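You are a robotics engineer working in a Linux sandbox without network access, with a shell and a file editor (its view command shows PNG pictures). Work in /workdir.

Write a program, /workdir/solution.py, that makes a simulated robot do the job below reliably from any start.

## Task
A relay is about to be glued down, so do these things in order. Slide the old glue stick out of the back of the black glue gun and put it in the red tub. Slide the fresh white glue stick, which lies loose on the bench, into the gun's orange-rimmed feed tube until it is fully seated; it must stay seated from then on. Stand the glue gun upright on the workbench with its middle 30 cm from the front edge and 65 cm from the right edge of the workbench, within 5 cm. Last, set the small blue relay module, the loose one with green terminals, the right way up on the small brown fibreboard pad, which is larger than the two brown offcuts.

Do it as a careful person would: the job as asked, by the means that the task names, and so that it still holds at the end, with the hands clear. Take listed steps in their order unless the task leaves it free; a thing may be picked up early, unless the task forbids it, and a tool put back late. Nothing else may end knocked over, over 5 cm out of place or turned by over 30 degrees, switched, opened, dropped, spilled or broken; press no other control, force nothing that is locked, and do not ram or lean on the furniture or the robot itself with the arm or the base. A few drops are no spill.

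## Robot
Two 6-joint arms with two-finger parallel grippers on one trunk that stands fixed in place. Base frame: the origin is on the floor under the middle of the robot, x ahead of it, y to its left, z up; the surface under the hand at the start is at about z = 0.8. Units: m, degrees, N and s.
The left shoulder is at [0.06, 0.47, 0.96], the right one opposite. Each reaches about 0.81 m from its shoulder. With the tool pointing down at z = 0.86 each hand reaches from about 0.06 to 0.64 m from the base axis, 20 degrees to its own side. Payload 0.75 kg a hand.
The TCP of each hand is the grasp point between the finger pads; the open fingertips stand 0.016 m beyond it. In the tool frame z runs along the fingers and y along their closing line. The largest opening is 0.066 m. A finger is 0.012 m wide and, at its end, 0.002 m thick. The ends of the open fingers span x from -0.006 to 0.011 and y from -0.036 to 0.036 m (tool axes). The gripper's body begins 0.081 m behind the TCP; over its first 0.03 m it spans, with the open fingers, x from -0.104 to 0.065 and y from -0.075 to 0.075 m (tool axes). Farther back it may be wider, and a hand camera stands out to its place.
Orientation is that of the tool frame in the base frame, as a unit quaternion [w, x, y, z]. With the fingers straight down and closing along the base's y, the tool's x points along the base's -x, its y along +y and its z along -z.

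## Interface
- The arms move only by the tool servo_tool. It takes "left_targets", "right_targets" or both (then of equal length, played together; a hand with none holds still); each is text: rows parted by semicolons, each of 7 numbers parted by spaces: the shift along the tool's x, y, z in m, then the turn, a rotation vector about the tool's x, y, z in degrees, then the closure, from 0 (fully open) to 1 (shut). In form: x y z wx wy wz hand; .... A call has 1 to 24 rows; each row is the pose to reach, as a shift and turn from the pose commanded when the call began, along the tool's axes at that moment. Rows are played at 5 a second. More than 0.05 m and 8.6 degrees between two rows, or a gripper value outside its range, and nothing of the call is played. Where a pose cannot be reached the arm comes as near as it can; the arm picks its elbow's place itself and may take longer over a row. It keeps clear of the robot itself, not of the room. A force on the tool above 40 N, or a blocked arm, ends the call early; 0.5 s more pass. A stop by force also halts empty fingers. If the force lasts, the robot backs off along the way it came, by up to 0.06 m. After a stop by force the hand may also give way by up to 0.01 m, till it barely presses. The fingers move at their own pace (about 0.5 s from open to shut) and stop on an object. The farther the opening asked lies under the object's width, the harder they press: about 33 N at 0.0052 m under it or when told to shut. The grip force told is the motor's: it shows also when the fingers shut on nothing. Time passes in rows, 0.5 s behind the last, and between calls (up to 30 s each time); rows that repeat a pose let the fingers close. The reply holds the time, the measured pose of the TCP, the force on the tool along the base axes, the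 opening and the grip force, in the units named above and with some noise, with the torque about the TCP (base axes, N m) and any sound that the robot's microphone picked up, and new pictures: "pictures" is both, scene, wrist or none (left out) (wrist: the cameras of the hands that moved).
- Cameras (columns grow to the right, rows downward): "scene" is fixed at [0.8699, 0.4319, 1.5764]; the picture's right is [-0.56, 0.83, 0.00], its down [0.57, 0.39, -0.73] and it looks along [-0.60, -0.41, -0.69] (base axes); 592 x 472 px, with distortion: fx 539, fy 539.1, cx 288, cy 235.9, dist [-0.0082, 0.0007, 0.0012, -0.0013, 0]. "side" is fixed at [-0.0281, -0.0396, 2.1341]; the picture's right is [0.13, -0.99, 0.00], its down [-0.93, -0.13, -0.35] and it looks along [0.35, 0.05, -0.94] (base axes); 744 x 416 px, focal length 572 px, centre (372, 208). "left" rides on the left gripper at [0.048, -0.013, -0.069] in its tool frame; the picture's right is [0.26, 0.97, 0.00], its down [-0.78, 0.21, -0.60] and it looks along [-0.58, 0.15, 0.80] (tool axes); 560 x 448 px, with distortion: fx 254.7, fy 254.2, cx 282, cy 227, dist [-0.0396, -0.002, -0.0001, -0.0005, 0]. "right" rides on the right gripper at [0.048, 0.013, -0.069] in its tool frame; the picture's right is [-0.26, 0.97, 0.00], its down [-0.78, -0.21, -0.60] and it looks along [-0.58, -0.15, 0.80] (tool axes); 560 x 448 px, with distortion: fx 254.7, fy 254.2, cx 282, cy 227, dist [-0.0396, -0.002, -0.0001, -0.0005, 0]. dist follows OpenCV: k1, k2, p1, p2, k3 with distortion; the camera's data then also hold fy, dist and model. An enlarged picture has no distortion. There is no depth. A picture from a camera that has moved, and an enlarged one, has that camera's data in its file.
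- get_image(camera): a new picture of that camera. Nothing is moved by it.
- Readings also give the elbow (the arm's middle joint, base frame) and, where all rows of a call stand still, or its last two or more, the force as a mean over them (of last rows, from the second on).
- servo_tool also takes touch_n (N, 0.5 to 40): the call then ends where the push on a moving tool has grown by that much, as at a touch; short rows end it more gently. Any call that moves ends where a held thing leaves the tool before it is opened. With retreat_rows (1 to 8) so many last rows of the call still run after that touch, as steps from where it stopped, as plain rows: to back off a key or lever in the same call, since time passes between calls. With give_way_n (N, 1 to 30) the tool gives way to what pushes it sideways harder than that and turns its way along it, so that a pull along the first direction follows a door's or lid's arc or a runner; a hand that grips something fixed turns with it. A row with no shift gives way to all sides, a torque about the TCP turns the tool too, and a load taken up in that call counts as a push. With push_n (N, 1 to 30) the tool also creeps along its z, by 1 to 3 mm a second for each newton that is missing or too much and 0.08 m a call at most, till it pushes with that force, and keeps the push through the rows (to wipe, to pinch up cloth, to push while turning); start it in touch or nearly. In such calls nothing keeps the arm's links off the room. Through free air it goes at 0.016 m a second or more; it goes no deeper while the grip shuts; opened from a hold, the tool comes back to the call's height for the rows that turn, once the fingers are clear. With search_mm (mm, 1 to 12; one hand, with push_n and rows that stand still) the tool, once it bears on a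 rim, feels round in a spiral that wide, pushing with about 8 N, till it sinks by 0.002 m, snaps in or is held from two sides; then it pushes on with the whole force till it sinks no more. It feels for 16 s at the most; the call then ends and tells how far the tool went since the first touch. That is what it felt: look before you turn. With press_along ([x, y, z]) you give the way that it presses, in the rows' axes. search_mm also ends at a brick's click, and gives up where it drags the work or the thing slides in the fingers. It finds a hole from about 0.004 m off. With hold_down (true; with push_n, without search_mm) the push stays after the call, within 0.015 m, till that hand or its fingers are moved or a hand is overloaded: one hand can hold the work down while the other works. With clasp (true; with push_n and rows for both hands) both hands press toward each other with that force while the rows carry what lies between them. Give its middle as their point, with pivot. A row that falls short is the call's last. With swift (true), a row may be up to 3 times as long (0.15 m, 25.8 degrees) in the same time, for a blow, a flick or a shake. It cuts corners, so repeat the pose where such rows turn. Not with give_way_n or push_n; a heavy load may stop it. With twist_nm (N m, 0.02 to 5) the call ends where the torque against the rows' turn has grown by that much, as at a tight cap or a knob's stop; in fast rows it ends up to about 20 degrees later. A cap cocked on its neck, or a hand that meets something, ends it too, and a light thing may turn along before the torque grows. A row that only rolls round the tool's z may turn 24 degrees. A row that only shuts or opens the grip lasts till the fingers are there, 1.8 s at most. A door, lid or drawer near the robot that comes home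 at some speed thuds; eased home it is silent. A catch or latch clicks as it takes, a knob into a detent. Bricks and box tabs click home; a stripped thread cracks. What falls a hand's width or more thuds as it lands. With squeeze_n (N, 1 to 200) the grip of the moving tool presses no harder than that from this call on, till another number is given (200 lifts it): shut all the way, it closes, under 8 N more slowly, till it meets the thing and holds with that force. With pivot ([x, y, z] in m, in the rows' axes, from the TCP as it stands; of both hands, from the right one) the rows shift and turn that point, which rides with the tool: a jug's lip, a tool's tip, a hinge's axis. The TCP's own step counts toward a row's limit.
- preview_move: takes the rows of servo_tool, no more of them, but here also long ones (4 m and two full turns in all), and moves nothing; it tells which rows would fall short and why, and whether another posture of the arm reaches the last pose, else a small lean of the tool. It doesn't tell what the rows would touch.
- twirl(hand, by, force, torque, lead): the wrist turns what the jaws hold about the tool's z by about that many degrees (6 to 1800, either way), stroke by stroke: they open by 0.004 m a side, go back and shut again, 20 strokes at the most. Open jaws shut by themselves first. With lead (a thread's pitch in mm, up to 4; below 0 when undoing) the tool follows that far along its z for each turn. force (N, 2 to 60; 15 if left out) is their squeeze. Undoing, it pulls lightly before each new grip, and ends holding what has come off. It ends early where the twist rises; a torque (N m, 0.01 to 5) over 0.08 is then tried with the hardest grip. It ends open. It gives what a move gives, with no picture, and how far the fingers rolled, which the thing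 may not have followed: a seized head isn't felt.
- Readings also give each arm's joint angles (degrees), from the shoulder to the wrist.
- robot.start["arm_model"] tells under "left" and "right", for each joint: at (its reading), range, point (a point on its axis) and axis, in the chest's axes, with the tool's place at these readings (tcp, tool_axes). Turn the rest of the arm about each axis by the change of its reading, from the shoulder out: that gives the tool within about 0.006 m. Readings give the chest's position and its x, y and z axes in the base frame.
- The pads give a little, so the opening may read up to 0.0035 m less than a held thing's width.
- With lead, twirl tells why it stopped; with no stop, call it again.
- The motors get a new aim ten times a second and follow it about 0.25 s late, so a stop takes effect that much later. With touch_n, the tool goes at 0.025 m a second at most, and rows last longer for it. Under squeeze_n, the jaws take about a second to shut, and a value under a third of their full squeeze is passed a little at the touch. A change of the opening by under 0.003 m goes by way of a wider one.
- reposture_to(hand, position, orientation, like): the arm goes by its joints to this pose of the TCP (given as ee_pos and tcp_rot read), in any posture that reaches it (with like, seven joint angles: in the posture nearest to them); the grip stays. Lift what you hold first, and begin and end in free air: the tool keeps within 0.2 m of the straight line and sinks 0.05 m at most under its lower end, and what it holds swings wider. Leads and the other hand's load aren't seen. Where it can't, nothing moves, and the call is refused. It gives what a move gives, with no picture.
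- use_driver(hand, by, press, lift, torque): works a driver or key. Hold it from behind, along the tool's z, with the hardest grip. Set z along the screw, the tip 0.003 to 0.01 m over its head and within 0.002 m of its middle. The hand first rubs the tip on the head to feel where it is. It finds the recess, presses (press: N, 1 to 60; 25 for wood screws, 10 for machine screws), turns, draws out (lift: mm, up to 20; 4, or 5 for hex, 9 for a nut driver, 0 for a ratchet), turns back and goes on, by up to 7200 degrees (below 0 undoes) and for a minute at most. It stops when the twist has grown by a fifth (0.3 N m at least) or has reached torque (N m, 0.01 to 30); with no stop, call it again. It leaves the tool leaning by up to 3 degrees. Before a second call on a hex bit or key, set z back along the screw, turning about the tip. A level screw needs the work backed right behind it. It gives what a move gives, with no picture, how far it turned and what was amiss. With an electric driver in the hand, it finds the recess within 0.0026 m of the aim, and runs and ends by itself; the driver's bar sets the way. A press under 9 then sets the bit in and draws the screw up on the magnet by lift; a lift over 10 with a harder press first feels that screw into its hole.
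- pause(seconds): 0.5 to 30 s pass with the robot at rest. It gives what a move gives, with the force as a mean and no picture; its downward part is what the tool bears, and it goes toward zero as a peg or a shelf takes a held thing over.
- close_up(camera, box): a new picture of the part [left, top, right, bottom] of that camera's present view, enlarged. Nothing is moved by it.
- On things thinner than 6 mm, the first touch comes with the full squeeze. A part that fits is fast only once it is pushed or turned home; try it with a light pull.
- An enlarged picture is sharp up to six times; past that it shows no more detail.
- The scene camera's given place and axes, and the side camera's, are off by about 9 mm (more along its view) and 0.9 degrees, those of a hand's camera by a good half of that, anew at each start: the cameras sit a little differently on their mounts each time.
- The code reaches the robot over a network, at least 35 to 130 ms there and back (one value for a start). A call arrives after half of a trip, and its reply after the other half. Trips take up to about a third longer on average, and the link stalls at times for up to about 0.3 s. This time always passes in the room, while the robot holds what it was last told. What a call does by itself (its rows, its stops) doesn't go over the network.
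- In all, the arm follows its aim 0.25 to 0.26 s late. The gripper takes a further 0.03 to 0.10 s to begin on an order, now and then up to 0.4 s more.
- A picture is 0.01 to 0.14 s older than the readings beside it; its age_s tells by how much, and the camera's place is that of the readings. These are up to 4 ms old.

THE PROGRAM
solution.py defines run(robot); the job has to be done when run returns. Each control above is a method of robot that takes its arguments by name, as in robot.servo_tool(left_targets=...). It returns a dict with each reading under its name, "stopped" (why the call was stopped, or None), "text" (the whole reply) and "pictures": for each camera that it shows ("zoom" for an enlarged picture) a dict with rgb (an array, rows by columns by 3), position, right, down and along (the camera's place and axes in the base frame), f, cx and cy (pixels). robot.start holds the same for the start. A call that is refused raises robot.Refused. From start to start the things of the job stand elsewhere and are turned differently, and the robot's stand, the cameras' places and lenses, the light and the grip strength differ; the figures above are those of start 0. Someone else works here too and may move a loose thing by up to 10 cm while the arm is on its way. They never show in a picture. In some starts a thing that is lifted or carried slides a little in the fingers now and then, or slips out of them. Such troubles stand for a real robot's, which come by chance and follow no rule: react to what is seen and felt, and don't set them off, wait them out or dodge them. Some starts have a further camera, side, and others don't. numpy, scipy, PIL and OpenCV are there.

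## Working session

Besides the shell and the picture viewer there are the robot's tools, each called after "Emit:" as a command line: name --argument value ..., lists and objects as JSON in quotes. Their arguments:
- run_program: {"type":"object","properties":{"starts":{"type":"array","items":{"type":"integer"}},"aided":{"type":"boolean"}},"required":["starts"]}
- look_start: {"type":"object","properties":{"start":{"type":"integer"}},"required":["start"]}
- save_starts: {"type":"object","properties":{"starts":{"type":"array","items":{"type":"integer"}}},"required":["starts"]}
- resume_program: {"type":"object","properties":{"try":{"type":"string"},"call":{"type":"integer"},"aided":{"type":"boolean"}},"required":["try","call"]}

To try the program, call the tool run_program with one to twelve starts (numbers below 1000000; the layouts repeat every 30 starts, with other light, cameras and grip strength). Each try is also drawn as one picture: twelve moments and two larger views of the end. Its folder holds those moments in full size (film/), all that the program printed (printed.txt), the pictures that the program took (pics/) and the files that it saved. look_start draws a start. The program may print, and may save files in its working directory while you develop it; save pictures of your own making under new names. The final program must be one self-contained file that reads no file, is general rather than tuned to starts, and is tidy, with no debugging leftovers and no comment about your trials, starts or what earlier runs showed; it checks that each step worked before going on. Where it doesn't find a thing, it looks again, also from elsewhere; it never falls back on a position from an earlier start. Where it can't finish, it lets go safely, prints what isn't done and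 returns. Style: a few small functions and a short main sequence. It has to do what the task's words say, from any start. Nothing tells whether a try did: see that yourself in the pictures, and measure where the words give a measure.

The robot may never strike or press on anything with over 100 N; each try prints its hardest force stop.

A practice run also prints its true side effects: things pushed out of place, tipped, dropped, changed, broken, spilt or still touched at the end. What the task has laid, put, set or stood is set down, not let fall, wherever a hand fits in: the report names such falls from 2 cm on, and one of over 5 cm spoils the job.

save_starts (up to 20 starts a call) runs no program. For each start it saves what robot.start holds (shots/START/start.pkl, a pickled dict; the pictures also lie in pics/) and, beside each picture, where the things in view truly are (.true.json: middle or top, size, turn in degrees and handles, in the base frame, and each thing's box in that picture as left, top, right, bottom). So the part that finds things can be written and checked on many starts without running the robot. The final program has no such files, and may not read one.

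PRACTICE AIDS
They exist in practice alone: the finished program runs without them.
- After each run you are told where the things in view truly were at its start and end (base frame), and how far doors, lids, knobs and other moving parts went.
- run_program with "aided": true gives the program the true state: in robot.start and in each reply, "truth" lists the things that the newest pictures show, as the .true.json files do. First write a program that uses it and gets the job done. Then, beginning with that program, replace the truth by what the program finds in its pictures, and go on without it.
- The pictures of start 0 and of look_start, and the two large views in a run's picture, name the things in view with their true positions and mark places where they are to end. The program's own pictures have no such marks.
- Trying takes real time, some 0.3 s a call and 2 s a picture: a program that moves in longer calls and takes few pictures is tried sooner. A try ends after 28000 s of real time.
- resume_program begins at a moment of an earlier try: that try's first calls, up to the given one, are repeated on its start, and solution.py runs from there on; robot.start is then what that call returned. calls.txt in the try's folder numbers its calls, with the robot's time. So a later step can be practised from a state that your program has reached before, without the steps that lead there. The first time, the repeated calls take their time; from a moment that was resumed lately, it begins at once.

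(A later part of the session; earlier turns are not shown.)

Emit:
run_program --starts '[1,2,6,29]' --aided true

```text
start 1: the program ran to its end; ended at 836 s after 534 calls; force stops 0; side effects: none; picture: runs/018_start1/film.png
truly, at the start (base frame, m): hot glue stick middle [0.671, 0.096, 0.904], turned 113.0 degrees; spent cell tub middle [0.465, -0.225, 0.82], turned 106.0 degrees; hot glue stick middle [0.365, 0.061, 0.804], turned -22.0 degrees; glue gun feed tube top [0.658, 0.125, 0.866], turned -96.0 degrees; glue gun middle [0.669, 0.101, 0.86], turned 113.0 degrees; workbench middle [0.72, 0.21, 0.4], turned -90.0 degrees; relay module middle [0.358, -0.141, 0.808], turned 164.0 degrees; fibreboard mounting pad middle [0.444, 0.214, 0.803], turned 158.0 degrees; cap middle [0.415, -0.5, 0.929], turned -90.0 degrees; test button middle [0.616, -0.239, 0.823], slid to -0.0 (shut 0.0, open 0.002); cell tester middle [0.63, -0.21, 0.815], turned -90.0 degrees; bottle of rinse water middle [0.415, -0.5, 0.868], turned -90.0 degrees; tester bay spring middle [0.655, -0.242, 0.822], slid to -0.0016 (shut -0.002, open 0.001); fan test button middle [0.588, 0.248, 0.825], slid to -0.0 (shut 0.0, open 0.002)
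truly, at the end (base frame, m): hot glue stick middle [0.462, -0.228, 0.806], turned -106.0 degrees; spent cell tub middle [0.465, -0.225, 0.82], turned 106.0 degrees; hot glue stick middle [0.569, -0.032, 0.903], turned 167.0 degrees; glue gun feed tube top [0.538, -0.025, 0.864], turned -42.0 degrees; glue gun middle [0.564, -0.031, 0.858], turned 167.0 degrees; workbench middle [0.72, 0.21, 0.4], turned -90.0 degrees; relay module middle [0.58, 0.17, 0.811], turned -180.0 degrees; fibreboard mounting pad middle [0.445, 0.213, 0.803], turned 158.0 degrees; cap middle [0.415, -0.5, 0.929], turned -90.0 degrees; bottle of rinse water middle [0.415, -0.5, 0.868], turned -90.0 degrees; flux cleaning toothbrush middle [0.325, -0.55, 0.808], turned -82.0 degrees; lab beaker middle [0.43, -0.605, 0.847], turned -90.0 degrees; load switch middle [0.588, 0.4, 0.824], turned to -12.0 degrees (shut -12.0, open 12.0); charge switch middle [0.588, 0.355, 0.824], turned to -12.0 degrees (shut -12.0, open 12.0)
truly, parts that move: test button slides from 0 (shut) to 2 (open) mm: -0 at the start, -0 to -0 on the way, -0 at the end; tester bay spring slides from -2 (shut) to 1 (open) mm: -1.6 at the start, -1.6 to -1.6 on the way, -1.6 at the end; fan test button slides from 0 (shut) to 2 (open) mm: -0 at the start, -0 to -0 on the way, -0 at the end; load switch turns from -12 (shut) to 12 (open) degrees: -12 at the start, -12 to -12 on the way, -12 at the end; charge switch turns from -12 (shut) to 12 (open) degrees: -12 at the start, -12 to -12 on the way, -12 at the end; speed dial turns from 0 (shut) to 240 (open) degrees: 0 at the start, 0 to 0 on the way, 0 at the end; glue gun trigger turns from 0 (shut) to 16 (open) degrees: -0 at the start, -0 to -0 on the way, -0 at the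 end; centre holder bay spring slides from -2 (shut) to 1 (open) mm: -0.1 at the start, -0.1 to -0.1 on the way, -0.1 at the end
70 While trying to bring the glue gun within reach of both hands: the glue gun is no longer where it was
81 While trying to bring the glue gun within reach of both hands: the glue gun is no longer where it was
92 While trying to bring the glue gun within reach of both hands: the glue gun is no longer where it was
103 While trying to bring the glue gun within reach of both hands: the glue gun is no longer where it was
114 While trying to bring the glue gun within reach of both hands: the glue gun is no longer where it was
125 While trying to bring the glue gun within reach of both hands: the glue gun is no longer where it was
470 While trying to set the relay on the pad: the relay is out of reach
481 While trying to set the relay on the pad: the relay is out of reach
492 While trying to set the relay on the pad: the relay is out of reach
503 While trying to set the relay on the pad: the relay is out of reach
514 While trying to set the relay on the pad: the relay is out of reach
525 While trying to set the relay on the pad: the relay is out of reach
534 Not done: set the relay on the pad
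534 Not done: keep the fresh stick seated

start 2: the program ran to its end; ended at 662 s after 382 calls; force stops 0; side effects: none; picture: runs/018_start2/film.png
truly, at the start (base frame, m): hot glue stick middle [0.621, 0.046, 0.904], turned 113.0 degrees; spent cell tub middle [0.312, -0.344, 0.82], turned -142.0 degrees; hot glue stick middle [0.309, -0.018, 0.804], turned 147.0 degrees; glue gun feed tube top [0.608, 0.075, 0.866], turned -96.0 degrees; glue gun middle [0.619, 0.051, 0.86], turned 113.0 degrees; workbench middle [0.67, 0.16, 0.4], turned -90.0 degrees; relay module middle [0.303, -0.147, 0.808], turned -106.0 degrees; fibreboard mounting pad middle [0.421, 0.189, 0.803], turned 91.0 degrees; fan test button middle [0.538, 0.198, 0.825], slid to -0.0 (shut 0.0, open 0.002); speed dial middle [0.538, 0.255, 0.829], turned to 0.0 degrees (shut 0.0, open 240.0); charge switch middle [0.538, 0.305, 0.824], turned to -12.0 degrees (shut -12.0, open 12.0); red motor wire middle [0.607, 0.193, 0.838]; glue gun trigger middle [0.618, 0.052, 0.839], turned to -0.0 degrees (shut 0.0, open 16.0); battery board middle [0.59, 0.235, 0.822], turned -90.0 degrees; black battery wire middle [0.626, 0.197, 0.831]; black current sensor link wire middle [0.612, 0.19, 0.81]
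truly, at the end (base frame, m): hot glue stick middle [0.314, -0.345, 0.806], turned 5.0 degrees; spent cell tub middle [0.313, -0.344, 0.82], turned -142.0 degrees; hot glue stick middle [0.518, -0.084, 0.903], turned -17.0 degrees; glue gun feed tube top [0.488, -0.075, 0.864], turned -46.0 degrees; glue gun middle [0.513, -0.083, 0.858], turned 163.0 degrees; workbench middle [0.67, 0.16, 0.4], turned -90.0 degrees; relay module middle [0.422, 0.19, 0.814], turned -178.0 degrees; fibreboard mounting pad middle [0.421, 0.189, 0.803], turned 91.0 degrees; cap middle [0.365, -0.55, 0.929], turned -90.0 degrees; bottle of rinse water middle [0.365, -0.55, 0.868], turned -90.0 degrees; flux cleaning toothbrush middle [0.275, -0.6, 0.808], turned -82.0 degrees; lab beaker middle [0.38, -0.655, 0.847], turned -90.0 degrees; load switch middle [0.538, 0.35, 0.824], turned to -12.0 degrees (shut -12.0, open 12.0); fibreboard offcut middle [0.53, 0.5, 0.801], turned -20.0 degrees; charge switch middle [0.538, 0.305, 0.824], turned to -12.0 degrees (shut -12.0, open 12.0); speed dial middle [0.538, 0.255, 0.829], turned to 0.0 degrees (shut 0.0, open 240.0)
truly, parts that move: fan test button slides from 0 (shut) to 2 (open) mm: -0 at the start, -0 to -0 on the way, -0 at the end; speed dial turns from 0 (shut) to 240 (open) degrees: 0 at the start, 0 to 0 on the way, 0 at the end; charge switch turns from -12 (shut) to 12 (open) degrees: -12 at the start, -12 to -12 on the way, -12 at the end; glue gun trigger turns from 0 (shut) to 16 (open) degrees: -0 at the start, -0 to -0 on the way, -0 at the end; test button slides from 0 (shut) to 2 (open) mm: -0 at the start, -0 to -0 on the way, -0 at the end; load switch turns from -12 (shut) to 12 (open) degrees: -12 at the start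, -12 to -12 on the way, -12 at the end; centre holder bay spring slides from -2 (shut) to 1 (open) mm: -0.1 at the start, -0.1 to -0.1 on the way, -0.1 at the end; back holder bay spring slides from -2 (shut) to 1 (open) mm: -0.1 at the start, -0.1 to -0.1 on the way, -0.1 at the end
277 While trying to set the relay on the pad: the relay is not in the fingers

start 6: the program ran to its end; ended at 701 s after 416 calls; force stops 0; side effects: none; picture: runs/018_start6/film.png
truly, at the start (base frame, m): hot glue stick middle [0.671, 0.146, 0.904], turned 113.0 degrees; spent cell tub middle [0.507, -0.155, 0.82], turned -177.0 degrees; hot glue stick middle [0.436, 0.082, 0.804], turned 44.0 degrees; glue gun feed tube top [0.658, 0.175, 0.866], turned -96.0 degrees; glue gun middle [0.669, 0.151, 0.86], turned 113.0 degrees; workbench middle [0.72, 0.26, 0.4], turned -90.0 degrees; relay module middle [0.367, -0.093, 0.808], turned -79.0 degrees; fibreboard mounting pad middle [0.382, 0.231, 0.803], turned -8.0 degrees; fan test button middle [0.588, 0.298, 0.825], slid to -0.0 (shut 0.0, open 0.002); speed dial middle [0.588, 0.355, 0.829], turned to 0.0 degrees (shut 0.0, open 240.0); charge switch middle [0.588, 0.405, 0.824], turned to -12.0 degrees (shut -12.0, open 12.0); red motor wire middle [0.658, 0.293, 0.838]; battery board middle [0.64, 0.335, 0.822], turned -90.0 degrees; glue gun trigger middle [0.668, 0.152, 0.839], turned to -0.0 degrees (shut 0.0, open 16.0); black battery wire middle [0.676, 0.297, 0.831]; load switch middle [0.588, 0.45, 0.824], turned to -12.0 degrees (shut -12.0, open 12.0)
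truly, at the end (base frame, m): hot glue stick middle [0.508, -0.155, 0.806], turned -145.0 degrees; spent cell tub middle [0.507, -0.155, 0.82], turned -177.0 degrees; hot glue stick middle [0.568, 0.023, 0.903], turned 167.0 degrees; glue gun feed tube top [0.537, 0.03, 0.864], turned -41.0 degrees; glue gun middle [0.563, 0.024, 0.858], turned 167.0 degrees; workbench middle [0.72, 0.26, 0.4], turned -90.0 degrees; relay module middle [0.383, 0.229, 0.814], turned 6.0 degrees; fibreboard mounting pad middle [0.383, 0.23, 0.803], turned -8.0 degrees; cap middle [0.415, -0.45, 0.929], turned -90.0 degrees; bottle of rinse water middle [0.415, -0.45, 0.868], turned -90.0 degrees; flux cleaning toothbrush middle [0.325, -0.5, 0.808], turned -82.0 degrees; lab beaker middle [0.43, -0.555, 0.847], turned -90.0 degrees; load switch middle [0.588, 0.45, 0.824], turned to -12.0 degrees (shut -12.0, open 12.0); charge switch middle [0.588, 0.405, 0.824], turned to -12.0 degrees (shut -12.0, open 12.0); speed dial middle [0.588, 0.355, 0.829], turned to 0.0 degrees (shut 0.0, open 240.0)
truly, parts that move: fan test button slides from 0 (shut) to 2 (open) mm: -0 at the start, -0 to -0 on the way, -0 at the end; speed dial turns from 0 (shut) to 240 (open) degrees: 0 at the start, 0 to 0 on the way, 0 at the end; charge switch turns from -12 (shut) to 12 (open) degrees: -12 at the start, -12 to -12 on the way, -12 at the end; glue gun trigger turns from 0 (shut) to 16 (open) degrees: -0 at the start, -0 to -0 on the way, -0 at the end; load switch turns from -12 (shut) to 12 (open) degrees: -12 at the start, -12 to -12 on the way, -12 at the end; test button slides from 0 (shut) to 2 (open) mm: -0 at the start, -0 to -0 on the way, -0 at the end; tester bay spring slides from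 -2 (shut) to 1 (open) mm: -1.6 at the start, -1.6 to -1.6 on the way, -1.6 at the end; front holder bay spring slides from -2 (shut) to 1 (open) mm: -0.1 at the start, -0.1 to -0.1 on the way, -0.1 at the end
70 While trying to bring the glue gun within reach of both hands: the glue gun is no longer where it was
349 While trying to set the relay on the pad: the relay is not in the fingers

start 29: the program ran to its end; ended at 806 s after 481 calls; force stops 0; side effects: none; picture: runs/018_start29/film.png
truly, at the start (base frame, m): hot glue stick middle [0.621, 0.096, 0.904], turned 113.0 degrees; spent cell tub middle [0.278, -0.198, 0.82], turned -75.0 degrees; hot glue stick middle [0.413, -0.096, 0.804], turned 83.0 degrees; glue gun feed tube top [0.608, 0.125, 0.866], turned -96.0 degrees; glue gun middle [0.619, 0.101, 0.86], turned 113.0 degrees; workbench middle [0.67, 0.21, 0.4], turned -90.0 degrees; relay module middle [0.255, 0.036, 0.808], turned 101.0 degrees; fibreboard mounting pad middle [0.282, 0.129, 0.803], turned -97.0 degrees; fibreboard offcut middle [0.53, 0.55, 0.801], turned -20.0 degrees; wired circuit board middle [0.61, 0.7, 0.81], turned -84.0 degrees; heatproof board middle [0.61, 0.69, 0.802], turned -90.0 degrees; test button middle [0.566, -0.239, 0.823], slid to -0.0 (shut 0.0, open 0.002); cap middle [0.365, -0.5, 0.929], turned -90.0 degrees; cell tester middle [0.58, -0.21, 0.815], turned -90.0 degrees
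truly, at the end (base frame, m): hot glue stick middle [0.278, -0.198, 0.806], turned 73.0 degrees; spent cell tub middle [0.278, -0.198, 0.82], turned -76.0 degrees; hot glue stick middle [0.518, -0.021, 0.904], turned 173.0 degrees; glue gun feed tube top [0.486, -0.017, 0.865], turned -48.0 degrees; glue gun middle [0.511, -0.025, 0.859], turned 165.0 degrees; workbench middle [0.67, 0.21, 0.4], turned -90.0 degrees; relay module middle [0.284, 0.129, 0.814], turned -38.0 degrees; fibreboard mounting pad middle [0.282, 0.129, 0.803], turned -97.0 degrees; cap middle [0.365, -0.5, 0.929], turned -90.0 degrees; bottle of rinse water middle [0.365, -0.5, 0.868], turned -90.0 degrees; flux cleaning toothbrush middle [0.275, -0.55, 0.808], turned -82.0 degrees; lab beaker middle [0.38, -0.605, 0.847], turned -90.0 degrees; load switch middle [0.538, 0.4, 0.824], turned to -12.0 degrees (shut -12.0, open 12.0); charge switch middle [0.538, 0.355, 0.824], turned to -12.0 degrees (shut -12.0, open 12.0); fibreboard offcut middle [0.53, 0.55, 0.801], turned -20.0 degrees; speed dial middle [0.538, 0.305, 0.829], turned to 0.0 degrees (shut 0.0, open 240.0)
truly, parts that move: test button slides from 0 (shut) to 2 (open) mm: -0 at the start, -0 to -0 on the way, -0 at the end; load switch turns from -12 (shut) to 12 (open) degrees: -12 at the start, -12 to -12 on the way, -12 at the end; charge switch turns from -12 (shut) to 12 (open) degrees: -12 at the start, -12 to -12 on the way, -12 at the end; speed dial turns from 0 (shut) to 240 (open) degrees: 0 at the start, 0 to 0 on the way, 0 at the end; fan test button slides from 0 (shut) to 2 (open) mm: -0 at the start, -0 to -0 on the way, -0 at the end; glue gun trigger turns from 0 (shut) to 16 (open) degrees: -0 at the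 start, -0 to -0 on the way, -0 at the end; back holder bay spring slides from -2 (shut) to 1 (open) mm: -0.1 at the start, -0.1 to -0.1 on the way, -0.1 at the end; tester bay spring slides from -2 (shut) to 1 (open) mm: -1.6 at the start, -1.6 to -1.6 on the way, -1.6 at the end
323 While trying to stand the glue gun at its place: the feed tube's rim is not in sight
405 While trying to set the relay on the pad: the relay is not in the fingers
```

```bash
cd /workdir && grep -v -E "gauge|watch cost" runs/018_start1/say.txt | cut -c1-170 | sed -n '7,200p'
```

```text
[35] find glue gun 0.68 at [671.   96.5 800. ] 113.7 lean 0.0 err [ 2.  -4.5 -0.9] 0.7 tilt 0
[38] find fresh stick 0.65 at [365.   57.6 800. ] 158.4 lean 0.0 err [ 0.  -3.4 -0.5] 0.4 tilt 0
[41] confirm fresh stick 0.65 at [366.   57.6 800. ] -21.6 lean 0.0 err [ 1.  -3.4 -0.5] 0.4 tilt 0
   creep 0.004 miss [-0.4  1.7 -4.4] bias [ 0.8 -1.5 -0.8] left [-0.4  1.7 -4.4] [-9.7, 13.6, 10.2]
closed fresh stick left 3.1 True 0.0059 [-1.7 -1.9 -1.5] [0.7, -1.5, 0.4]
   creep 0.004 miss [-0.1  0.1 -2. ] bias [ 0.2 -0.7 -0.9] left [-0.1  0.1 -2. ] [1.4, -1.5, 11.1]
down 0.0059 [ 0.1 -0.   0.1]
[70] confirm glue gun 0.68 at [692.3 105.8 800. ] 129.2 lean -12.8 err [13.2 -3.5 -2.4] 16.2 tilt 0
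!! 70 While trying to bring the glue gun within reach of both hands: the glue gun is no longer where it was
[78] find glue gun 0.67 at [669.7  97.5 800. ] 113.0 lean 0.0 err [ 0.7 -3.5 -0.9] 0.0 tilt 0
[81] confirm glue gun 0.68 at [690.7 106.3 800. ] 128.7 lean -11.9 err [12.3 -2.3 -2.2] 15.7 tilt 0
!! 81 While trying to bring the glue gun within reach of both hands: the glue gun is no longer where it was
[89] find glue gun 0.67 at [670.3  96.7 800. ] 112.3 lean 0.0 err [ 1.3 -4.3 -0.9] -0.7 tilt 0
[92] confirm glue gun 0.67 at [691.3 105.3 800. ] 128.1 lean -12.2 err [12.4 -3.5 -2.3] 15.1 tilt 0
!! 92 While trying to bring the glue gun within reach of both hands: the glue gun is no longer where it was
[100] find glue gun 0.66 at [669.4  97.5 800. ] 113.0 lean 0.0 err [ 0.4 -3.5 -0.9] 0.0 tilt 0
[103] confirm glue gun 0.67 at [688.6 104.9 800. ] 126.9 lean -11.0 err [10.6 -2.8 -2. ] 13.9 tilt 0
!! 103 While trying to bring the glue gun within reach of both hands: the glue gun is no longer where it was
[111] find glue gun 0.66 at [670.6  97.2 800. ] 113.7 lean 0.0 err [ 1.6 -3.8 -0.9] 0.7 tilt 0
[114] confirm glue gun 0.69 at [690.8 106.1 800. ] 129.1 lean -11.9 err [12.4 -2.6 -2.2] 16.1 tilt 0
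!! 114 While trying to bring the glue gun within reach of both hands: the glue gun is no longer where it was
[122] find glue gun 0.66 at [669.4  97.4 800. ] 112.3 lean 0.0 err [ 0.4 -3.6 -0.9] -0.7 tilt 0
[125] confirm glue gun 0.67 at [690.9 104.2 800. ] 127.6 lean -11.8 err [12.3 -4.2 -2.2] 14.6 tilt 0
!! 125 While trying to bring the glue gun within reach of both hands: the glue gun is no longer where it was
[133] find glue gun 0.67 at [670.3  97.8 800. ] 114.3 lean 0.0 err [ 1.3 -3.2 -0.9] 1.3 tilt 0
[136] confirm glue gun 0.68 at [673.9  97.6 800. ] 117.2 lean -1.4 err [ 3.6 -4.1 -0.9] 4.2 tilt 0
   creep 0.004 miss [-0.3  0.   0.6] bias [-0.2  0.3 -2.4] left [-0.3  0.   0.6] [-22.8, 13.4, 2.0]
closed glue gun left 6.3 True 0.0403 [ 0.3 -0.2  0.6] [5.5, -3.5, 0.0]
   creep 0.004 miss [-0.3 -0.2 -1.5] bias [ 1.4 -3.6  4.1] left [-0.3 -0.2 -1.5] [-5.4, 11.9, 4.3]
down 0.0403 [ 0.4  0.2 -0.7]
[170] find glue gun 0.75 at [380.  38. 800.] 166.9 lean 0.0 err [-2.  -1.   1.1] 1.9 tilt 1
[178] refined glue gun 0.00 at [381.   36.8 800. ] 164.7 lean -0.2 err [-1.1 -2.5  1.1] -0.3 tilt 1
[178] rim glue gun 0.00 at [381.5  35.7 800.6] 164.7 lean -0.2 err [-0.6 -3.5  1.7] -0.3 tilt 1
[181] find glue gun 0.65 at [379.4  35.5 800. ] 164.9 lean 0.0 err [-2.6 -3.5  1.1] -0.1 tilt 1
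[188] refined glue gun 0.00 at [379.8  34.3 800. ] 164.1 lean 1.4 err [-1.8 -3.3  1.1] -0.9 tilt 1
[188] rim glue gun 0.00 at [381.9  32.7 800.7] 164.1 lean 1.4 err [ 0.3 -5.   1.8] -0.9 tilt 1
rear [36.5 -0.8 -1.1] [ 0.   0.5 -1.4] foot [ 0.   0.1 -0.8]
   creep 0.004 miss [0.5 0.3 0. ] bias [ 0.2 -0.1 -0.8] left [0.5 0.3 0. ] [-6.9, -14.4, 3.9]
closed old stick right 11.0 False 0.0059 [ 0.5 -0.7 -0.6] [1.8, 3.3, -0.1]
[205] confirm tub 0.87 at [ 461.5 -226.5  800. ] 105.5 lean 0.0 err [-3.5 -1.5  0. ] -0.5 tilt 0
   creep 0.004 miss [ 1.2  0.8 -0.7] bias [2.1 1.2 1. ] left [ 1.2  0.8 -0.7] [-6.3, -3.9, 6.1]
down 0.0059 [-1.1 -0.4 -1.2]
[225] find tub 0.83 at [ 462.5 -226.5  800. ] 105.5 lean 0.0 err [-2.5 -1.5  0. ] -0.5 tilt 0
in tub 0.09747986
[232] find glue gun 0.70 at [378.8  34.  800. ] 162.9 lean 0.0 err [-3.2 -3.   1.1] -2.1 tilt 1
[239] refined glue gun 0.00 at [379.8  35.3 800. ] 165.1 lean 0.1 err [-2.1 -1.6  1.1] 0.1 tilt 1
[239] rim glue gun 0.00 at [381.2  34.7 800. ] 165.1 lean 0.1 err [-0.8 -2.2  1.1] 0.1 tilt 1
rear [ 40.9 -24.1  -2.3] [  0.6  14.1 -11.3] foot [  2.  -16.2   7.6]
[242] find fresh stick 0.71 at [416.6 113.  800. ] 149.6 lean 0.0 err [ 0.6 -2.   0.5] -0.4 tilt 15
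[245] confirm fresh stick 0.65 at [417.8 111.4 800. ] -30.4 lean 0.0 err [ 1.8 -3.6  0.5] -0.4 tilt 15
   creep 0.004 miss [-0.3  0.5 -6.9] bias [-0.4 -0.1 -5. ] left [-0.3  0.5 -6.9] [-14.4, 14.8, 17.4]
closed fresh stick left 9.7 False 0.0059 [-2.3 -0.6 -3.5] [-0.1, 0.5, 0.5]
[263] rim glue gun 0.00 at [381.3  37.3 798.5] 165.1 lean 0.1 err [-0.7  0.3 -0.4] 0.1 tilt 1
tip fix [-3.5 -0.3 -0.3] [-0.   3.7  0.9]
   creep 0.002 miss [-0.3 -0.   0. ] bias [-0.3 -0.1 -5.8] left [ 0.7 -0.7 -0.6] [9.5, -6.5, 2.6]
[286] rim glue gun 0.00 at [381.4  37.8 798.9] 165.1 lean 0.1 err [-0.5 -0.1 -0.1] 0.1 tilt 1
   entered [ 7.7  1.1 -0.3]
[287] slid glue gun 0.00 at [381.4  37.8 798.9] 165.1 lean 0.1 err [ 1.5  0.9 -0.1] 0.1 tilt 1
[296] find glue gun 0.66 at [378.   35.4 800. ] 164.2 lean 0.0 err [-2.  -1.6  1.1] -0.8 tilt 1
[304] refined glue gun 0.00 at [377.9  36.  800. ] 164.6 lean -0.5 err [-2.3 -1.5  1.1] -0.4 tilt 1
[304] rim glue gun 0.00 at [380.   35.  800.8] 164.6 lean -0.5 err [-0.1 -2.5  1.9] -0.4 tilt 1
rear [36.5 -0.1 -0.5] [ 0.  -0.6  0.2] foot [ 0.  -0.2 -0.9]
[307] find glue gun 0.70 at [377.4  33.5 800. ] 162.9 lean 0.0 err [-2.6 -3.5  1.1] -2.1 tilt 1
[313] confirm glue gun 0.70 at [374.1  35.9 800. ] 163.3 lean 0.6 err [-5.7 -0.5  1.1] -1.7 tilt 1
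   creep 0.004 miss [-0.   0.3  0.4] bias [-0.1  0.1 -0.4] left [-0.   0.3  0.4] [-6.1, -15.9, 3.0]
closed glue gun right 2.6 True 0.042 [ 0.4 -0.2  0.2] [1.0, 3.9, -0.5]
   creep 0.004 miss [-0.1 -1.2 -2.1] bias [2.4 2.8 4.7] left [-0.1 -1.2 -2.1] [-8.8, -10.0, 4.1]
down 0.0416 [0.1 1.3 0.2]
[346] find glue gun 0.69 at [563.  -32.5 800. ] 167.5 lean 0.0 err [-1.  -1.5  1.1] 0.5 tilt 1
[353] refined glue gun 0.00 at [563.7 -29.  800. ] 166.0 lean -4.3 err [-1.4 -2.3  0.9] -1.0 tilt 1
[353] rim glue gun 0.00 at [566.1 -24.4 800. ] 166.0 lean -4.3 err [1.  2.3 0.9] -1.0 tilt 1
[357] find pad 0.87 at [445.6 210.4 800. ] 157.6 lean 0.0 err [ 1.6 -3.6  0. ] -0.4 tilt 0
[361] find relay 0.82 at [ 356.7 -140.8  800. ] 72.7 lean 0.0 err [-1.3  0.2  0.5] -1.3 tilt 0
[365] confirm relay 0.81 at [ 356.2 -146.5  800. ] -105.4 lean 0.0 err [-1.7 -5.5  0.5] 0.6 tilt 0
   creep 0.004 miss [-0.9  0.2 -2.2] bias [-0.4 -0.1 -1.9] left [-0.9  0.2 -2.2] [-14.7, 23.0, 5.1]
closed relay left 5.9 True 0.0141 [-4.4  2.9 -3.6] [-5.4, 6.3, -0.1]
   creep 0.004 miss [-0.5  1.6 -4.7] bias [ 0.   0.9 -2.4] left [-0.5  1.6 -4.7] [-2.9, 0.3, 11.3]
down 0.0141 [ 0.8 -1.7  2.7]
[396] find pad 0.74 at [580.8 163.2 800. ] 90.4 lean 0.0 err [136.8 -50.8   0. ] 22.4 tilt 0
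[399] find relay 0.82 at [447.6 209.9 800. ] 84.3 lean 0.0 err [-0.4 -4.1 -5.5] 0.3 tilt 0
direct 14.006027692342537 stopover 8.386421021484328
[402] confirm relay 0.75 at [449.4 206.9 800. ] -97.7 lean 0.0 err [ 1.4 -7.1 -5.5] -1.7 tilt 0
   creep 0.004 miss [-0.9  0.3 -4.2] bias [-0.4  1.6 -2.6] left [-0.9  0.3 -4.2] [-11.9, 7.6, 10.2]
closed relay left 14.0 False 0.0143 [-2.   1.9 -5.1] [-2.6, 1.5, 0.0]
   creep 0.004 miss [1.2 0.6 3.9] bias [0.5 0.3 2.3] left [1.2 0.6 3.9] [8.4, -4.6, 3.2]
down 0.0141 [-0.6 -0.3 -3.7]
not found pad 0.0
not found pad 0.0
[467] find pad 0.69 at [446.  210.8 800. ] 157.6 lean 0.0 err [ 1.  -2.2  0. ] -0.4 tilt 0
[470] find relay 0.76 at [583.8 164.9 800. ] 89.1 lean 0.0 err [ 3.8 -5.1 -2.5] -0.9 tilt 0
direct inf stopover inf
!! 470 While trying to set the relay on the pad: the relay is out of reach
[478] find pad 0.86 at [446. 210. 800.] 157.6 lean 0.0 err [ 1. -3.  0.] -0.4 tilt 0
[481] find relay 0.77 at [583.8 164.9 800. ] 90.1 lean 0.0 err [ 3.8 -5.1 -2.5] 0.1 tilt 0
direct inf stopover inf
!! 481 While trying to set the relay on the pad: the relay is out of reach
[489] find pad 0.86 at [446.8 209.2 800. ] 157.6 lean 0.0 err [ 1.8 -3.8  0. ] -0.4 tilt 0
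[492] find relay 0.77 at [584.5 164.4 800. ] 90.1 lean 0.0 err [ 4.5 -5.6 -2.5] 0.1 tilt 0
direct inf stopover inf
!! 492 While trying to set the relay on the pad: the relay is out of reach
[500] find pad 0.87 at [446.8 209.2 800. ] 157.6 lean 0.0 err [ 1.8 -3.8  0. ] -0.4 tilt 0
[503] find relay 0.77 at [583.8 165.2 800. ] 90.1 lean 0.0 err [ 3.8 -4.8 -2.5] 0.1 tilt 0
direct inf stopover inf
!! 503 While trying to set the relay on the pad: the relay is out of reach
[511] find pad 0.87 at [446.8 209.2 800. ] 157.6 lean 0.0 err [ 1.8 -3.8  0. ] -0.4 tilt 0
[514] find relay 0.77 at [583.8 164.7 800. ] 90.1 lean 0.0 err [ 3.8 -5.3 -2.5] 0.1 tilt 0
direct inf stopover inf
!! 514 While trying to set the relay on the pad: the relay is out of reach
[522] find pad 0.86 at [446. 210. 800.] 157.6 lean 0.0 err [ 1. -3.  0.] -0.4 tilt 0
[525] find relay 0.77 at [583.8 164.7 800. ] 90.1 lean 0.0 err [ 3.8 -5.3 -2.5] 0.1 tilt 0
direct inf stopover inf
!! 525 While trying to set the relay on the pad: the relay is out of reach
!! 534 Not done: set the relay on the pad
!! 534 Not done: keep the fresh stick seated
```

```bash
cd /workdir && for s in 2 6 29; do echo == $s; grep -v -E "gauge|watch cost" runs/018_start$s/say.txt | cut -c1-170 | grep -B4 -A8 "relay is not in"; grep -E "tip fix|entered|creep 0.002" runs/018_start$s/say.txt; done
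```

```text
== 2
[258] find pad 0.85 at [420.  191.2 800. ] 92.0 lean 0.0 err [-1.   2.2  0. ] 1.0 tilt 0
[262] find relay 0.79 at [ 303.8 -145.   800. ] 164.7 lean 0.0 err [0.8 2.  0.5] 0.7 tilt 0
[266] confirm relay 0.77 at [ 307.  -146.3  800. ] -15.3 lean 0.0 err [4.  0.7 0.5] 0.7 tilt 0
   creep 0.004 miss [ 1.5  2.6 -3.7] bias [ 1.2  1.1 -3.3] left [ 1.5  2.6 -3.7] [-9.1, 28.3, 6.8]
!! 277 While trying to set the relay on the pad: the relay is not in the fingers
[290] find pad 0.85 at [420. 192. 800.] 92.0 lean 0.0 err [-1.  3.  0.] 1.0 tilt 0
[294] find relay 0.82 at [ 254.6 -163.4  800. ] 169.5 lean 0.0 err [0.6 2.6 0.5] 1.5 tilt 0
direct inf stopover 0.8689314481199334
[298] confirm relay 0.82 at [ 255.1 -163.4  800. ] 167.6 lean 0.0 err [1.1 2.6 0.5] -0.4 tilt 0
   creep 0.004 miss [ 0.2  0.2 -0.1] bias [1.1 0.2 0.6] left [ 0.2  0.2 -0.1] [3.3, 2.2, 6.2]
closed relay right 0.9 True 0.014 [-0.6 -0.   0.1] [-2.4, -1.2, 0.7]
   creep 0.004 miss [ 0.4  0.9 -0.8] bias [0.5 1.6 0.3] left [ 0.4  0.9 -0.8] [-5.3, -10.9, 4.8]
down 0.0139 [-0.6 -0.8 -1. ]
tip fix [-0.5 -2.9  1.3] [ 0.   0.4 -0.2]
   creep 0.002 miss [-0.   0.2 -0.3] bias [-0.6 -0.1 -1.9] left [ 0.3  0.  -0.5] [18.3, -8.8, -5.9]
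   entered [ 7.1  0.3 -0.7]
== 6
down 0.0141 [ 1.1  1.  -0.5]
[336] find relay 0.74 at [363.2  21.7 800. ] 62.0 lean 0.0 err [ 1.2 -5.3  0.5] 1.0 tilt 0
[339] confirm relay 0.78 at [362.   23.7 800. ] -119.9 lean 0.0 err [-0.  -3.3  0.5] -0.9 tilt 0
   creep 0.004 miss [-0.6 -0.6  0.9] bias [ 0.5  0.4 -0.6] left [-0.6 -0.6  0.9] [-10.8, 14.6, 3.1]
!! 349 While trying to set the relay on the pad: the relay is not in the fingers
[362] find pad 0.86 at [386.  226.8 800. ] 170.4 lean 0.0 err [ 4.  -4.2  0. ] -1.6 tilt 0
[365] find relay 0.69 at [318.7  59.8 800. ] 62.0 lean 0.0 err [ 1.7 -4.2  0.5] 1.0 tilt 0
[368] confirm relay 0.84 at [318.2  60.6 800. ] -119.9 lean 0.0 err [ 1.2 -3.4  0.5] -0.9 tilt 0
   creep 0.004 miss [ 0.1 -0.5  0.3] bias [ 0.5 -1.3  0.6] left [ 0.1 -0.5  0.3] [1.9, -1.5, 5.3]
closed relay left 0.1 True 0.0141 [-0.2  0.4  0.4] [0.7, -2.3, -0.9]
   creep 0.004 miss [-1.2  1.4 -5.7] bias [-0.2 -0.2 -3. ] left [-1.2  1.4 -5.7] [2.5, -2.6, 18.3]
down 0.0141 [ 1.2 -1.6  4.1]
[397] find pad 0.59 at [385.2 226.  800. ] 170.4 lean 0.0 err [ 2.2 -4.   0. ] -1.6 tilt 0
tip fix [-1.5 -1.7  2. ] [-0.   0.6 -0.9]
   creep 0.002 miss [ 0.7 -0.1  1. ] bias [-0.4  0.4 -2.5] left [ 1.  -0.3  0.7] [19.3, -11.3, -3.1]
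   entered [ 9.4  0.  -0.8]
== 29
on pad [-95.8  14.5   0. ]
[392] find relay 0.71 at [263.8  35.  800. ] 11.6 lean 0.0 err [ 8.7 -1.   0.5] 0.6 tilt 0
[395] confirm relay 0.85 at [264.5  35.  800. ] -168.4 lean 0.0 err [ 9.5 -1.   0.5] 0.6 tilt 0
   creep 0.004 miss [ 0.1 -0.1  0. ] bias [ 0.8 -0.9  1.1] left [ 0.1 -0.1  0. ] [1.4, -1.9, 5.1]
!! 405 While trying to set the relay on the pad: the relay is not in the fingers
[419] find pad 0.87 at [290.8 128.  800. ] 82.4 lean 0.0 err [ 8.8 -1.   0. ] -0.6 tilt 0
[422] find relay 0.78 at [324.7 -28.4 800. ] 19.4 lean 0.0 err [ 8.7 -0.4  0.5] -0.6 tilt 0
on pad [-150.6  -54.3    0. ]
[426] find relay 0.83 at [324.2 -26.7 800. ] 19.4 lean 0.0 err [8.2 1.3 0.5] -0.6 tilt 0
[430] confirm relay 0.76 at [326.2 -28.7 800. ] 19.4 lean 0.0 err [10.2 -0.7  0.5] -0.6 tilt 0
   creep 0.004 miss [ 0.5 -0.1  0.6] bias [-0.1 -0.4 -0.1] left [ 0.5 -0.1  0.6] [-8.6, 16.5, 2.4]
closed relay left 1.6 True 0.0143 [ 0.6  0.5 -0.1] [1.6, -3.0, -0.7]
   creep 0.004 miss [-0.2  0.1 -3.1] bias [ 0.3 -1.1 -0.2] left [-0.2  0.1 -3.1] [3.0, -1.9, 8.7]
tip fix [-3.  -0.7  1.2] [-0.   0.7 -0.2]
   creep 0.002 miss [-6.3  1.8 -5.7] bias [-6.8  1.  -8.1] left [-6.   4.6 -4.7] [14.2, 4.2, 8.0]
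   entered [-0.2  0.3 -2.1]
tip fix [2.5 1.9 0.7] [ 0.  -0.4  0.1]
   creep 0.002 miss [-0.3  0.3  0.2] bias [-0.4  0.6 -2.2] left [-0.3  0.1  0.1] [3.1, 3.8, 5.7]
   entered [ 7.8  0.3 -1.1]
```

```bash
cd /workdir && grep -v -E "gauge|watch cost|relay|pad" runs/018_start29/say.txt | cut -c1-150; for s in 2 6; do echo == $s; grep -E "refined|confirm glue|rear|closed glue" runs/018_start$s/say.txt; done
```

```text
535
[32] survey glue gun 0.54 at [627.5 101.5 800. ] 111.7 lean 0.0 err [ 8.5  0.5 -0.9] -1.3 tilt 0
[32] survey tub 0.66 at [ 286.5 -197.5  800. ] 105.5 lean 0.0 err [8.5 0.5 0. ] 0.5 tilt 0
[32] survey fresh stick 0.37 at [422. -95. 800.] 82.6 lean 0.0 err [ 9.   1.  -0.5] -0.4 tilt 0
[35] find glue gun 0.68 at [626.5 103.5 800. ] 114.3 lean 0.0 err [ 7.5  2.5 -0.9] 1.3 tilt 0
[38] confirm glue gun 0.72 at [641.4 105.7 800. ] 120.8 lean -8.0 err [15.3  0.5 -1.5] 7.8 tilt 0
   creep 0.004 miss [ 0.2 -0.1 -0.1] bias [ 0.1 -0.1 -1. ] left [ 0.2 -0.1 -0.1] [-19.3, 12.5, 0.4]
closed glue gun left 2.6 True 0.0399 [-0.4 -0.3 -0.4] [-4.5, 1.3, -0.3]
   creep 0.004 miss [ 0.2 -0.1 -1.4] bias [ 0.4 -0.9  1.1] left [ 0.2 -0.1 -1.4] [-1.0, -1.2, 4.9]
down 0.0388 [-0.2  0.  -0.8]
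[71] find glue gun 0.76 at [412.   23.5 800. ] 162.9 lean 0.0 err [ 9.  -0.5  1.1] 0.9 tilt 1
[78] refined glue gun 0.00 at [412.2  24.8 800. ] 163.6 lean -0.6 err [9.1 0.3 1.1] 1.6 tilt 1
[78] rim glue gun 0.00 at [413.5  23.8 798.6] 163.6 lean -0.6 err [10.3 -0.8 -0.3] 1.6 tilt 1
[81] find glue gun 0.67 at [412.3  23.2 800. ] 162.9 lean 0.0 err [ 9.3 -0.8  1.1] 0.9 tilt 1
[88] refined glue gun 0.00 at [411.6  25.3 800. ] 163.5 lean -1.1 err [8.3 0.2 1.1] 1.5 tilt 1
[88] rim glue gun 0.00 at [413.6  24.8 798.7] 163.5 lean -1.1 err [10.3 -0.3 -0.3] 1.5 tilt 1
rear [37.5  0.3 -1.2] [-0.   0.2  0.4] foot [ 0.   0.  -1.1]
   creep 0.004 miss [ 0.1 -0.8 -0.9] bias [ 0.1  0.1 -1. ] left [ 0.1 -0.8 -0.9] [-9.2, -18.2, 2.7]
closed old stick right 10.8 False 0.006 [ 1.4 -1.5 -0.3] [0.0, -1.1, 0.6]
[105] confirm tub 0.82 at [ 286.5 -197.5  800. ] 105.5 lean 0.0 err [8.5 0.5 0. ] 0.5 tilt 0
   creep 0.004 miss [-0.  -0.6 -0.7] bias [1.1 0.9 0.5] left [-0.  -0.6 -0.7] [1.9, 2.2, 7.7]
down 0.006 [-0.4  0.1 -1.6]
[124] find tub 0.83 at [ 286.5 -197.5  800. ] 104.1 lean 0.0 err [8.5 0.5 0. ] 0.1 tilt 0
in tub 0.10432507
[131] find glue gun 0.70 at [409.3  22.7 800. ] 158.9 lean 0.0 err [ 6.3 -1.3  1.1] -3.1 tilt 1
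[138] refined glue gun 0.00 at [411.9  23.  800. ] 162.7 lean 0.5 err [ 9.1 -0.4  1.1] 0.7 tilt 1
[138] rim glue gun 0.00 at [412.7  22.3 798.8] 162.7 lean 0.5 err [ 9.8 -1.2 -0.1] 0.7 tilt 1
rear [ 34.6 -19.4 -21.1] [ -1.6 -28.6  -8.9] foot [  4.6 -14.5 -37.6]
[142] find fresh stick 0.43 at [421.4 -94.8 800. ] 82.6 lean 0.0 err [ 8.4  1.2 -0.5] -0.4 tilt 0
[145] confirm fresh stick 0.47 at [420.8 -95.  800. ] 82.6 lean 0.0 err [ 7.8  1.  -0.5] -0.4 tilt 0
   creep 0.004 miss [-1.  -0.4 -3.4] bias [-1.5 -2.1 -3.8] left [-1.  -0.4 -3.4] [-2.6, -3.1, 10.5]
closed fresh stick right 8.5 False 0.006 [ 0.5  0.8 -0.3] [3.4, 1.2, 0.9]
[163] rim glue gun 0.00 at [412.3  22.3 799.3] 162.7 lean 0.5 err [ 9.4 -1.2  0.4] 0.7 tilt 1
tip fix [-3.  -0.7  1.2] [-0.   0.7 -0.2]
   creep 0.002 miss [-6.3  1.8 -5.7] bias [-6.8  1.  -8.1] left [-6.   4.6 -4.7] [14.2, 4.2, 8.0]
[186] rim glue gun 0.00 at [411.3  22.8 799.2] 162.7 lean 0.5 err [ 9.5 -0.6  0.3] 0.7 tilt 1
   entered [-0.2  0.3 -2.1]
[191] rim glue gun 0.00 at [411.6  22.2 798.7] 162.7 lean 0.5 err [ 9.7 -1.2 -0.2] 0.7 tilt 1
tip fix [2.5 1.9 0.7] [ 0.  -0.4  0.1]
   creep 0.002 miss [-0.3  0.3  0.2] bias [-0.4  0.6 -2.2] left [-0.3  0.1  0.1] [3.1, 3.8, 5.7]
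[211] rim glue gun 0.00 at [411.4  22.8 799.3] 162.7 lean 0.5 err [ 9.6 -0.7  0.4] 0.7 tilt 1
   entered [ 7.8  0.3 -1.1]
[212] slid glue gun 0.00 at [411.4  22.8 799.3] 162.7 lean 0.5 err [ 9.6 -0.7  0.4] 0.7 tilt 1
[221] find glue gun 0.68 at [409.1  24.8 800. ] 160.9 lean 0.0 err [7.1 0.8 1.1] -1.1 tilt 1
[229] refined glue gun 0.00 at [409.7  24.5 800. ] 162.1 lean -0.1 err [7.6 0.4 1.1] 0.1 tilt 1
[229] rim glue gun 0.00 at [412.   23.4 798.6] 162.1 lean -0.1 err [ 9.9 -0.6 -0.3] 0.1 tilt 1
rear [37.5  0.9 -1.1] [0.  0.7 0.9] foot [ 0.   0.3 -0.7]
[232] find glue gun 0.70 at [410.4  24.9 800. ] 162.2 lean 0.0 err [8.4 0.9 1.1] 0.2 tilt 1
[235] confirm glue gun 0.81 at [412.4  23.4 800. ] 163.3 lean 0.2 err [10.4 -0.5  1.1] 1.3 tilt 1
   creep 0.004 miss [-0.4 -0.2  0.1] bias [ 0.1 -0.2  0. ] left [-0.4 -0.2  0.1] [-7.2, 14.6, 3.5]
closed glue gun left 1.6 True 0.0388 [-0.  -0.3  0.6] [2.0, -9.4, -0.2]
   creep 0.004 miss [-0.6  0.3 -2. ] bias [ 1.5 -2.9  5.7] left [-0.6  0.3 -2. ] [-7.6, 11.5, 3.3]
down 0.0388 [ 0.5 -0.7 -0.2]
[268] find glue gun 0.69 at [515.5 -20.5 800. ] 148.9 lean 0.0 err [7.5 1.5 1.1] 0.9 tilt 1
[275] refined glue gun 0.00 at [519.1 -14.5 800. ] 150.0 lean -5.8 err [8.1 2.4 0.8] 2.0 tilt 1
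[275] rim glue gun 0.00 at [521.4 -13.  801.9] 150.0 lean -5.8 err [10.5  3.9  2.7] 2.0 tilt 1
[281] confirm glue gun 0.76 at [519.  -13.7 801.7] 148.8 lean -6.8 err [7.5 2.2 2.4] 0.8 tilt 1
   creep 0.004 miss [0.9 0.1 0.2] bias [ 0.4 -0.2 -0.2] left [0.9 0.1 0.2] [-11.5, 17.6, 4.0]
closed glue gun left 2.9 True 0.0408 [ 0.4  0.5 -0.5] [5.4, -10.7, 0.0]
   creep 0.004 miss [-0.8  0.3 -4.7] bias [ 1.2 -1.5  1.6] left [-0.8  0.3 -4.7] [-7.5, 8.5, 7.3]
down 0.0406 [ 0.7 -0.4  2.5]
[316] find glue gun 0.67 at [516.5 -27.5 800. ] 151.6 lean 0.0 err [8.5 2.5 1.1] 1.6 tilt 1
[323] refined glue gun 0.00 at [529.  -10.7 800. ] 141.6 lean -18.4 err [ 9.4  4.7 -1.9] -8.4 tilt 1
!! 323 While trying to stand the glue gun at its place: the feed tube's rim is not in sight
[331] find glue gun 0.68 at [516.9 -27.8 800. ] 150.2 lean 0.0 err [8.9 2.2 1.1] 0.2 tilt 1
[338] refined glue gun 0.00 at [518.1 -22.8 800. ] 151.0 lean -4.7 err [7.8 3.  0.9] 1.0 tilt 1
[338] rim glue gun 0.00 at [520.5 -21.2 800.3] 151.0 lean -4.7 err [10.2  4.6  1.2] 1.0 tilt 1
[342] confirm glue gun 0.76 at [518.9 -20.6 800.3] 150.4 lean -6.7 err [7.6 3.3 1. ] 0.4 tilt 1
   creep 0.004 miss [-0.  -0.4 -0.3] bias [ 0.2 -0.2 -0.7] left [-0.  -0.4 -0.3] [-13.3, -18.7, 3.4]
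closed glue gun right 3.0 True 0.0422 [-0.4  0.9 -0.4] [2.3, 3.4, 1.0]
   creep 0.004 miss [-0.1 -0.1 -3. ] bias [0.6 0.2 1.1] left [-0.1 -0.1 -3. ] [0.7, 2.0, 6.2]
down 0.0422 [0.3 0.4 0.8]
[374] find glue gun 0.69 at [522. -18. 800.] 174.2 lean 0.0 err [11.   7.   0.1] 9.2 tilt 7
[382] refined glue gun 0.00 at [518.6 -19.  800. ] 170.7 lean -1.2 err [7.4 4.8 0.1] 5.7 tilt 7
[382] rim glue gun 0.00 at [522.1 -16.2 801.2] 170.7 lean -1.2 err [10.9  7.6  1.2] 5.7 tilt 7
   creep 0.004 miss [ 0.1 -0.1  0. ] bias [ 0.8 -0.9  1.1] left [ 0.1 -0.1  0. ] [1.4, -1.9, 5.1]
   creep 0.004 miss [ 0.5 -0.1  0.6] bias [-0.1 -0.4 -0.1] left [ 0.5 -0.1  0.6] [-8.6, 16.5, 2.4]
   creep 0.004 miss [-0.2  0.1 -3.1] bias [ 0.3 -1.1 -0.2] left [-0.2  0.1 -3.1] [3.0, -1.9, 8.7]
down 0.0141 [ 0.1 -0.5  1.1]
[468] find glue gun 0.69 at [517.9 -22.4 800. ] 164.9 lean 0.0 err [6.9 2.6 0.1] -0.1 tilt 7
[476] refined glue gun 0.00 at [518.8 -20.6 800. ] 166.2 lean -0.5 err [7.7 3.9 0.1] 1.2 tilt 7
[476] rim glue gun 0.00 at [522.2 -17.3 801.8] 166.2 lean -0.5 err [11.1  7.1  1.9] 1.2 tilt 7
rear [36.   3.4 -2. ] [0.  1.  4.9] foot [ 0.1  0.4 -1.4]
== 2
[38] confirm glue gun 0.71 at [632.4  52.8 800. ] 117.4 lean -6.4 err [ 7.5 -1.2 -1.3] 4.4 tilt 0
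closed glue gun left 4.2 True 0.0374 [-2.1 -0.1 -0.6] [-2.2, 2.4, -0.4]
[80] refined glue gun 0.00 at [423.7  21.9 800. ] 174.6 lean 2.4 err [-0.1  2.3  1. ] 0.6 tilt 1
[90] refined glue gun 0.00 at [422.9  21.2 800. ] 173.7 lean 2.2 err [-0.9  1.4  1. ] -0.3 tilt 1
rear [37.5 -1.2 -1.2] [-0.   0.  -1.4] foot [ 0.  -0.3 -1.2]
[142] refined glue gun 0.00 at [423.4  22.8 800. ] 173.4 lean 0.9 err [-0.5  1.7  1.1] -0.6 tilt 1
rear [47.  -1.7 13. ] [ -3.   34.9 -13.5] foot [ 9.7  9.3 39.4]
[206] refined glue gun 0.00 at [422.9  22.5 800. ] 172.5 lean 1.8 err [0.2 2.3 1.1] -0.5 tilt 1
rear [38.  -0.2 -0.6] [-0. -1.  1.] foot [ 0.  -0.9 -1.2]
[214] confirm glue gun 0.75 at [421.   25.4 800. ] 174.6 lean -0.4 err [-2.   3.   1.1] 1.6 tilt 1
closed glue gun right 1.2 True 0.0407 [-0.1  1.2  0.4] [1.8, 1.4, 1.1]
[254] refined glue gun 0.00 at [513.4 -78.6 800. ] 163.7 lean -1.1 err [0.1 3.4 1.1] 0.7 tilt 1
[376] refined glue gun 0.00 at [513.5 -80.  800. ] 162.5 lean -0.7 err [0.3 2.3 1.1] -0.5 tilt 1
rear [38.   0.6 -1.1] [-0.  -1.1 -0.4] foot [ 0.   0.9 -1.8]
== 6
[70] confirm glue gun 0.70 at [693.1 150.5 800. ] 127.2 lean -12.0 err [14.3 -8.  -2.2] 14.2 tilt 0
[81] confirm glue gun 0.71 at [678.1 141.3 800. ] 114.8 lean -2.2 err [  7.  -10.7  -1. ] 1.8 tilt 0
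closed glue gun left 4.4 True 0.0381 [-1.2 -1.2 -0. ] [0.1, 0.3, -0.6]
[122] refined glue gun 0.00 at [419.3  20.1 800. ] 163.6 lean -0.0 err [ 0.3 -5.9  1.1] -1.4 tilt 1
[132] refined glue gun 0.00 at [416.9  20.1 800. ] 163.3 lean 0.2 err [-2.  -5.7  1.1] -1.7 tilt 1
rear [36.5 -0.3 -2.3] [-0.   2.6 -0.1] foot [ 0.  -0.2 -0.7]
[184] refined glue gun 0.00 at [418.6  20.3 800. ] 163.6 lean 0.0 err [ 0.6 -5.7  1.1] -0.4 tilt 1
rear [ 47.7 -24.8 -22.1] [-1.  10.4 -9.9] foot [  1.5 -16.6 -13.6]
[247] refined glue gun 0.00 at [418.9  20.6 800. ] 163.4 lean -0.5 err [ 0.8 -5.9  1.1] -0.6 tilt 1
rear [36.5  0.2 -1. ] [-0.  -0.3  0.6] foot [ 0.  -0.2 -1.2]
[253] confirm glue gun 0.82 at [416.6  18.7 800. ] 162.5 lean 0.7 err [-1.2 -6.7  1.1] -1.5 tilt 1
closed glue gun left 2.1 True 0.0389 [1.4 0.3 0.4] [2.4, -1.2, -0.4]
[292] refined glue gun 0.00 at [561.   15.9 800. ] 165.2 lean 0.1 err [-1.9 -7.9  1.1] -1.8 tilt 1
[410] refined glue gun 0.00 at [561.4  14.2 800. ] 163.9 lean 2.1 err [-1.  -7.8  1.1] -3.1 tilt 1
rear [37.5 -0.5 -0.6] [ 0.  -1.4 -0.4] foot [ 0.  -0.3 -1.5]
```

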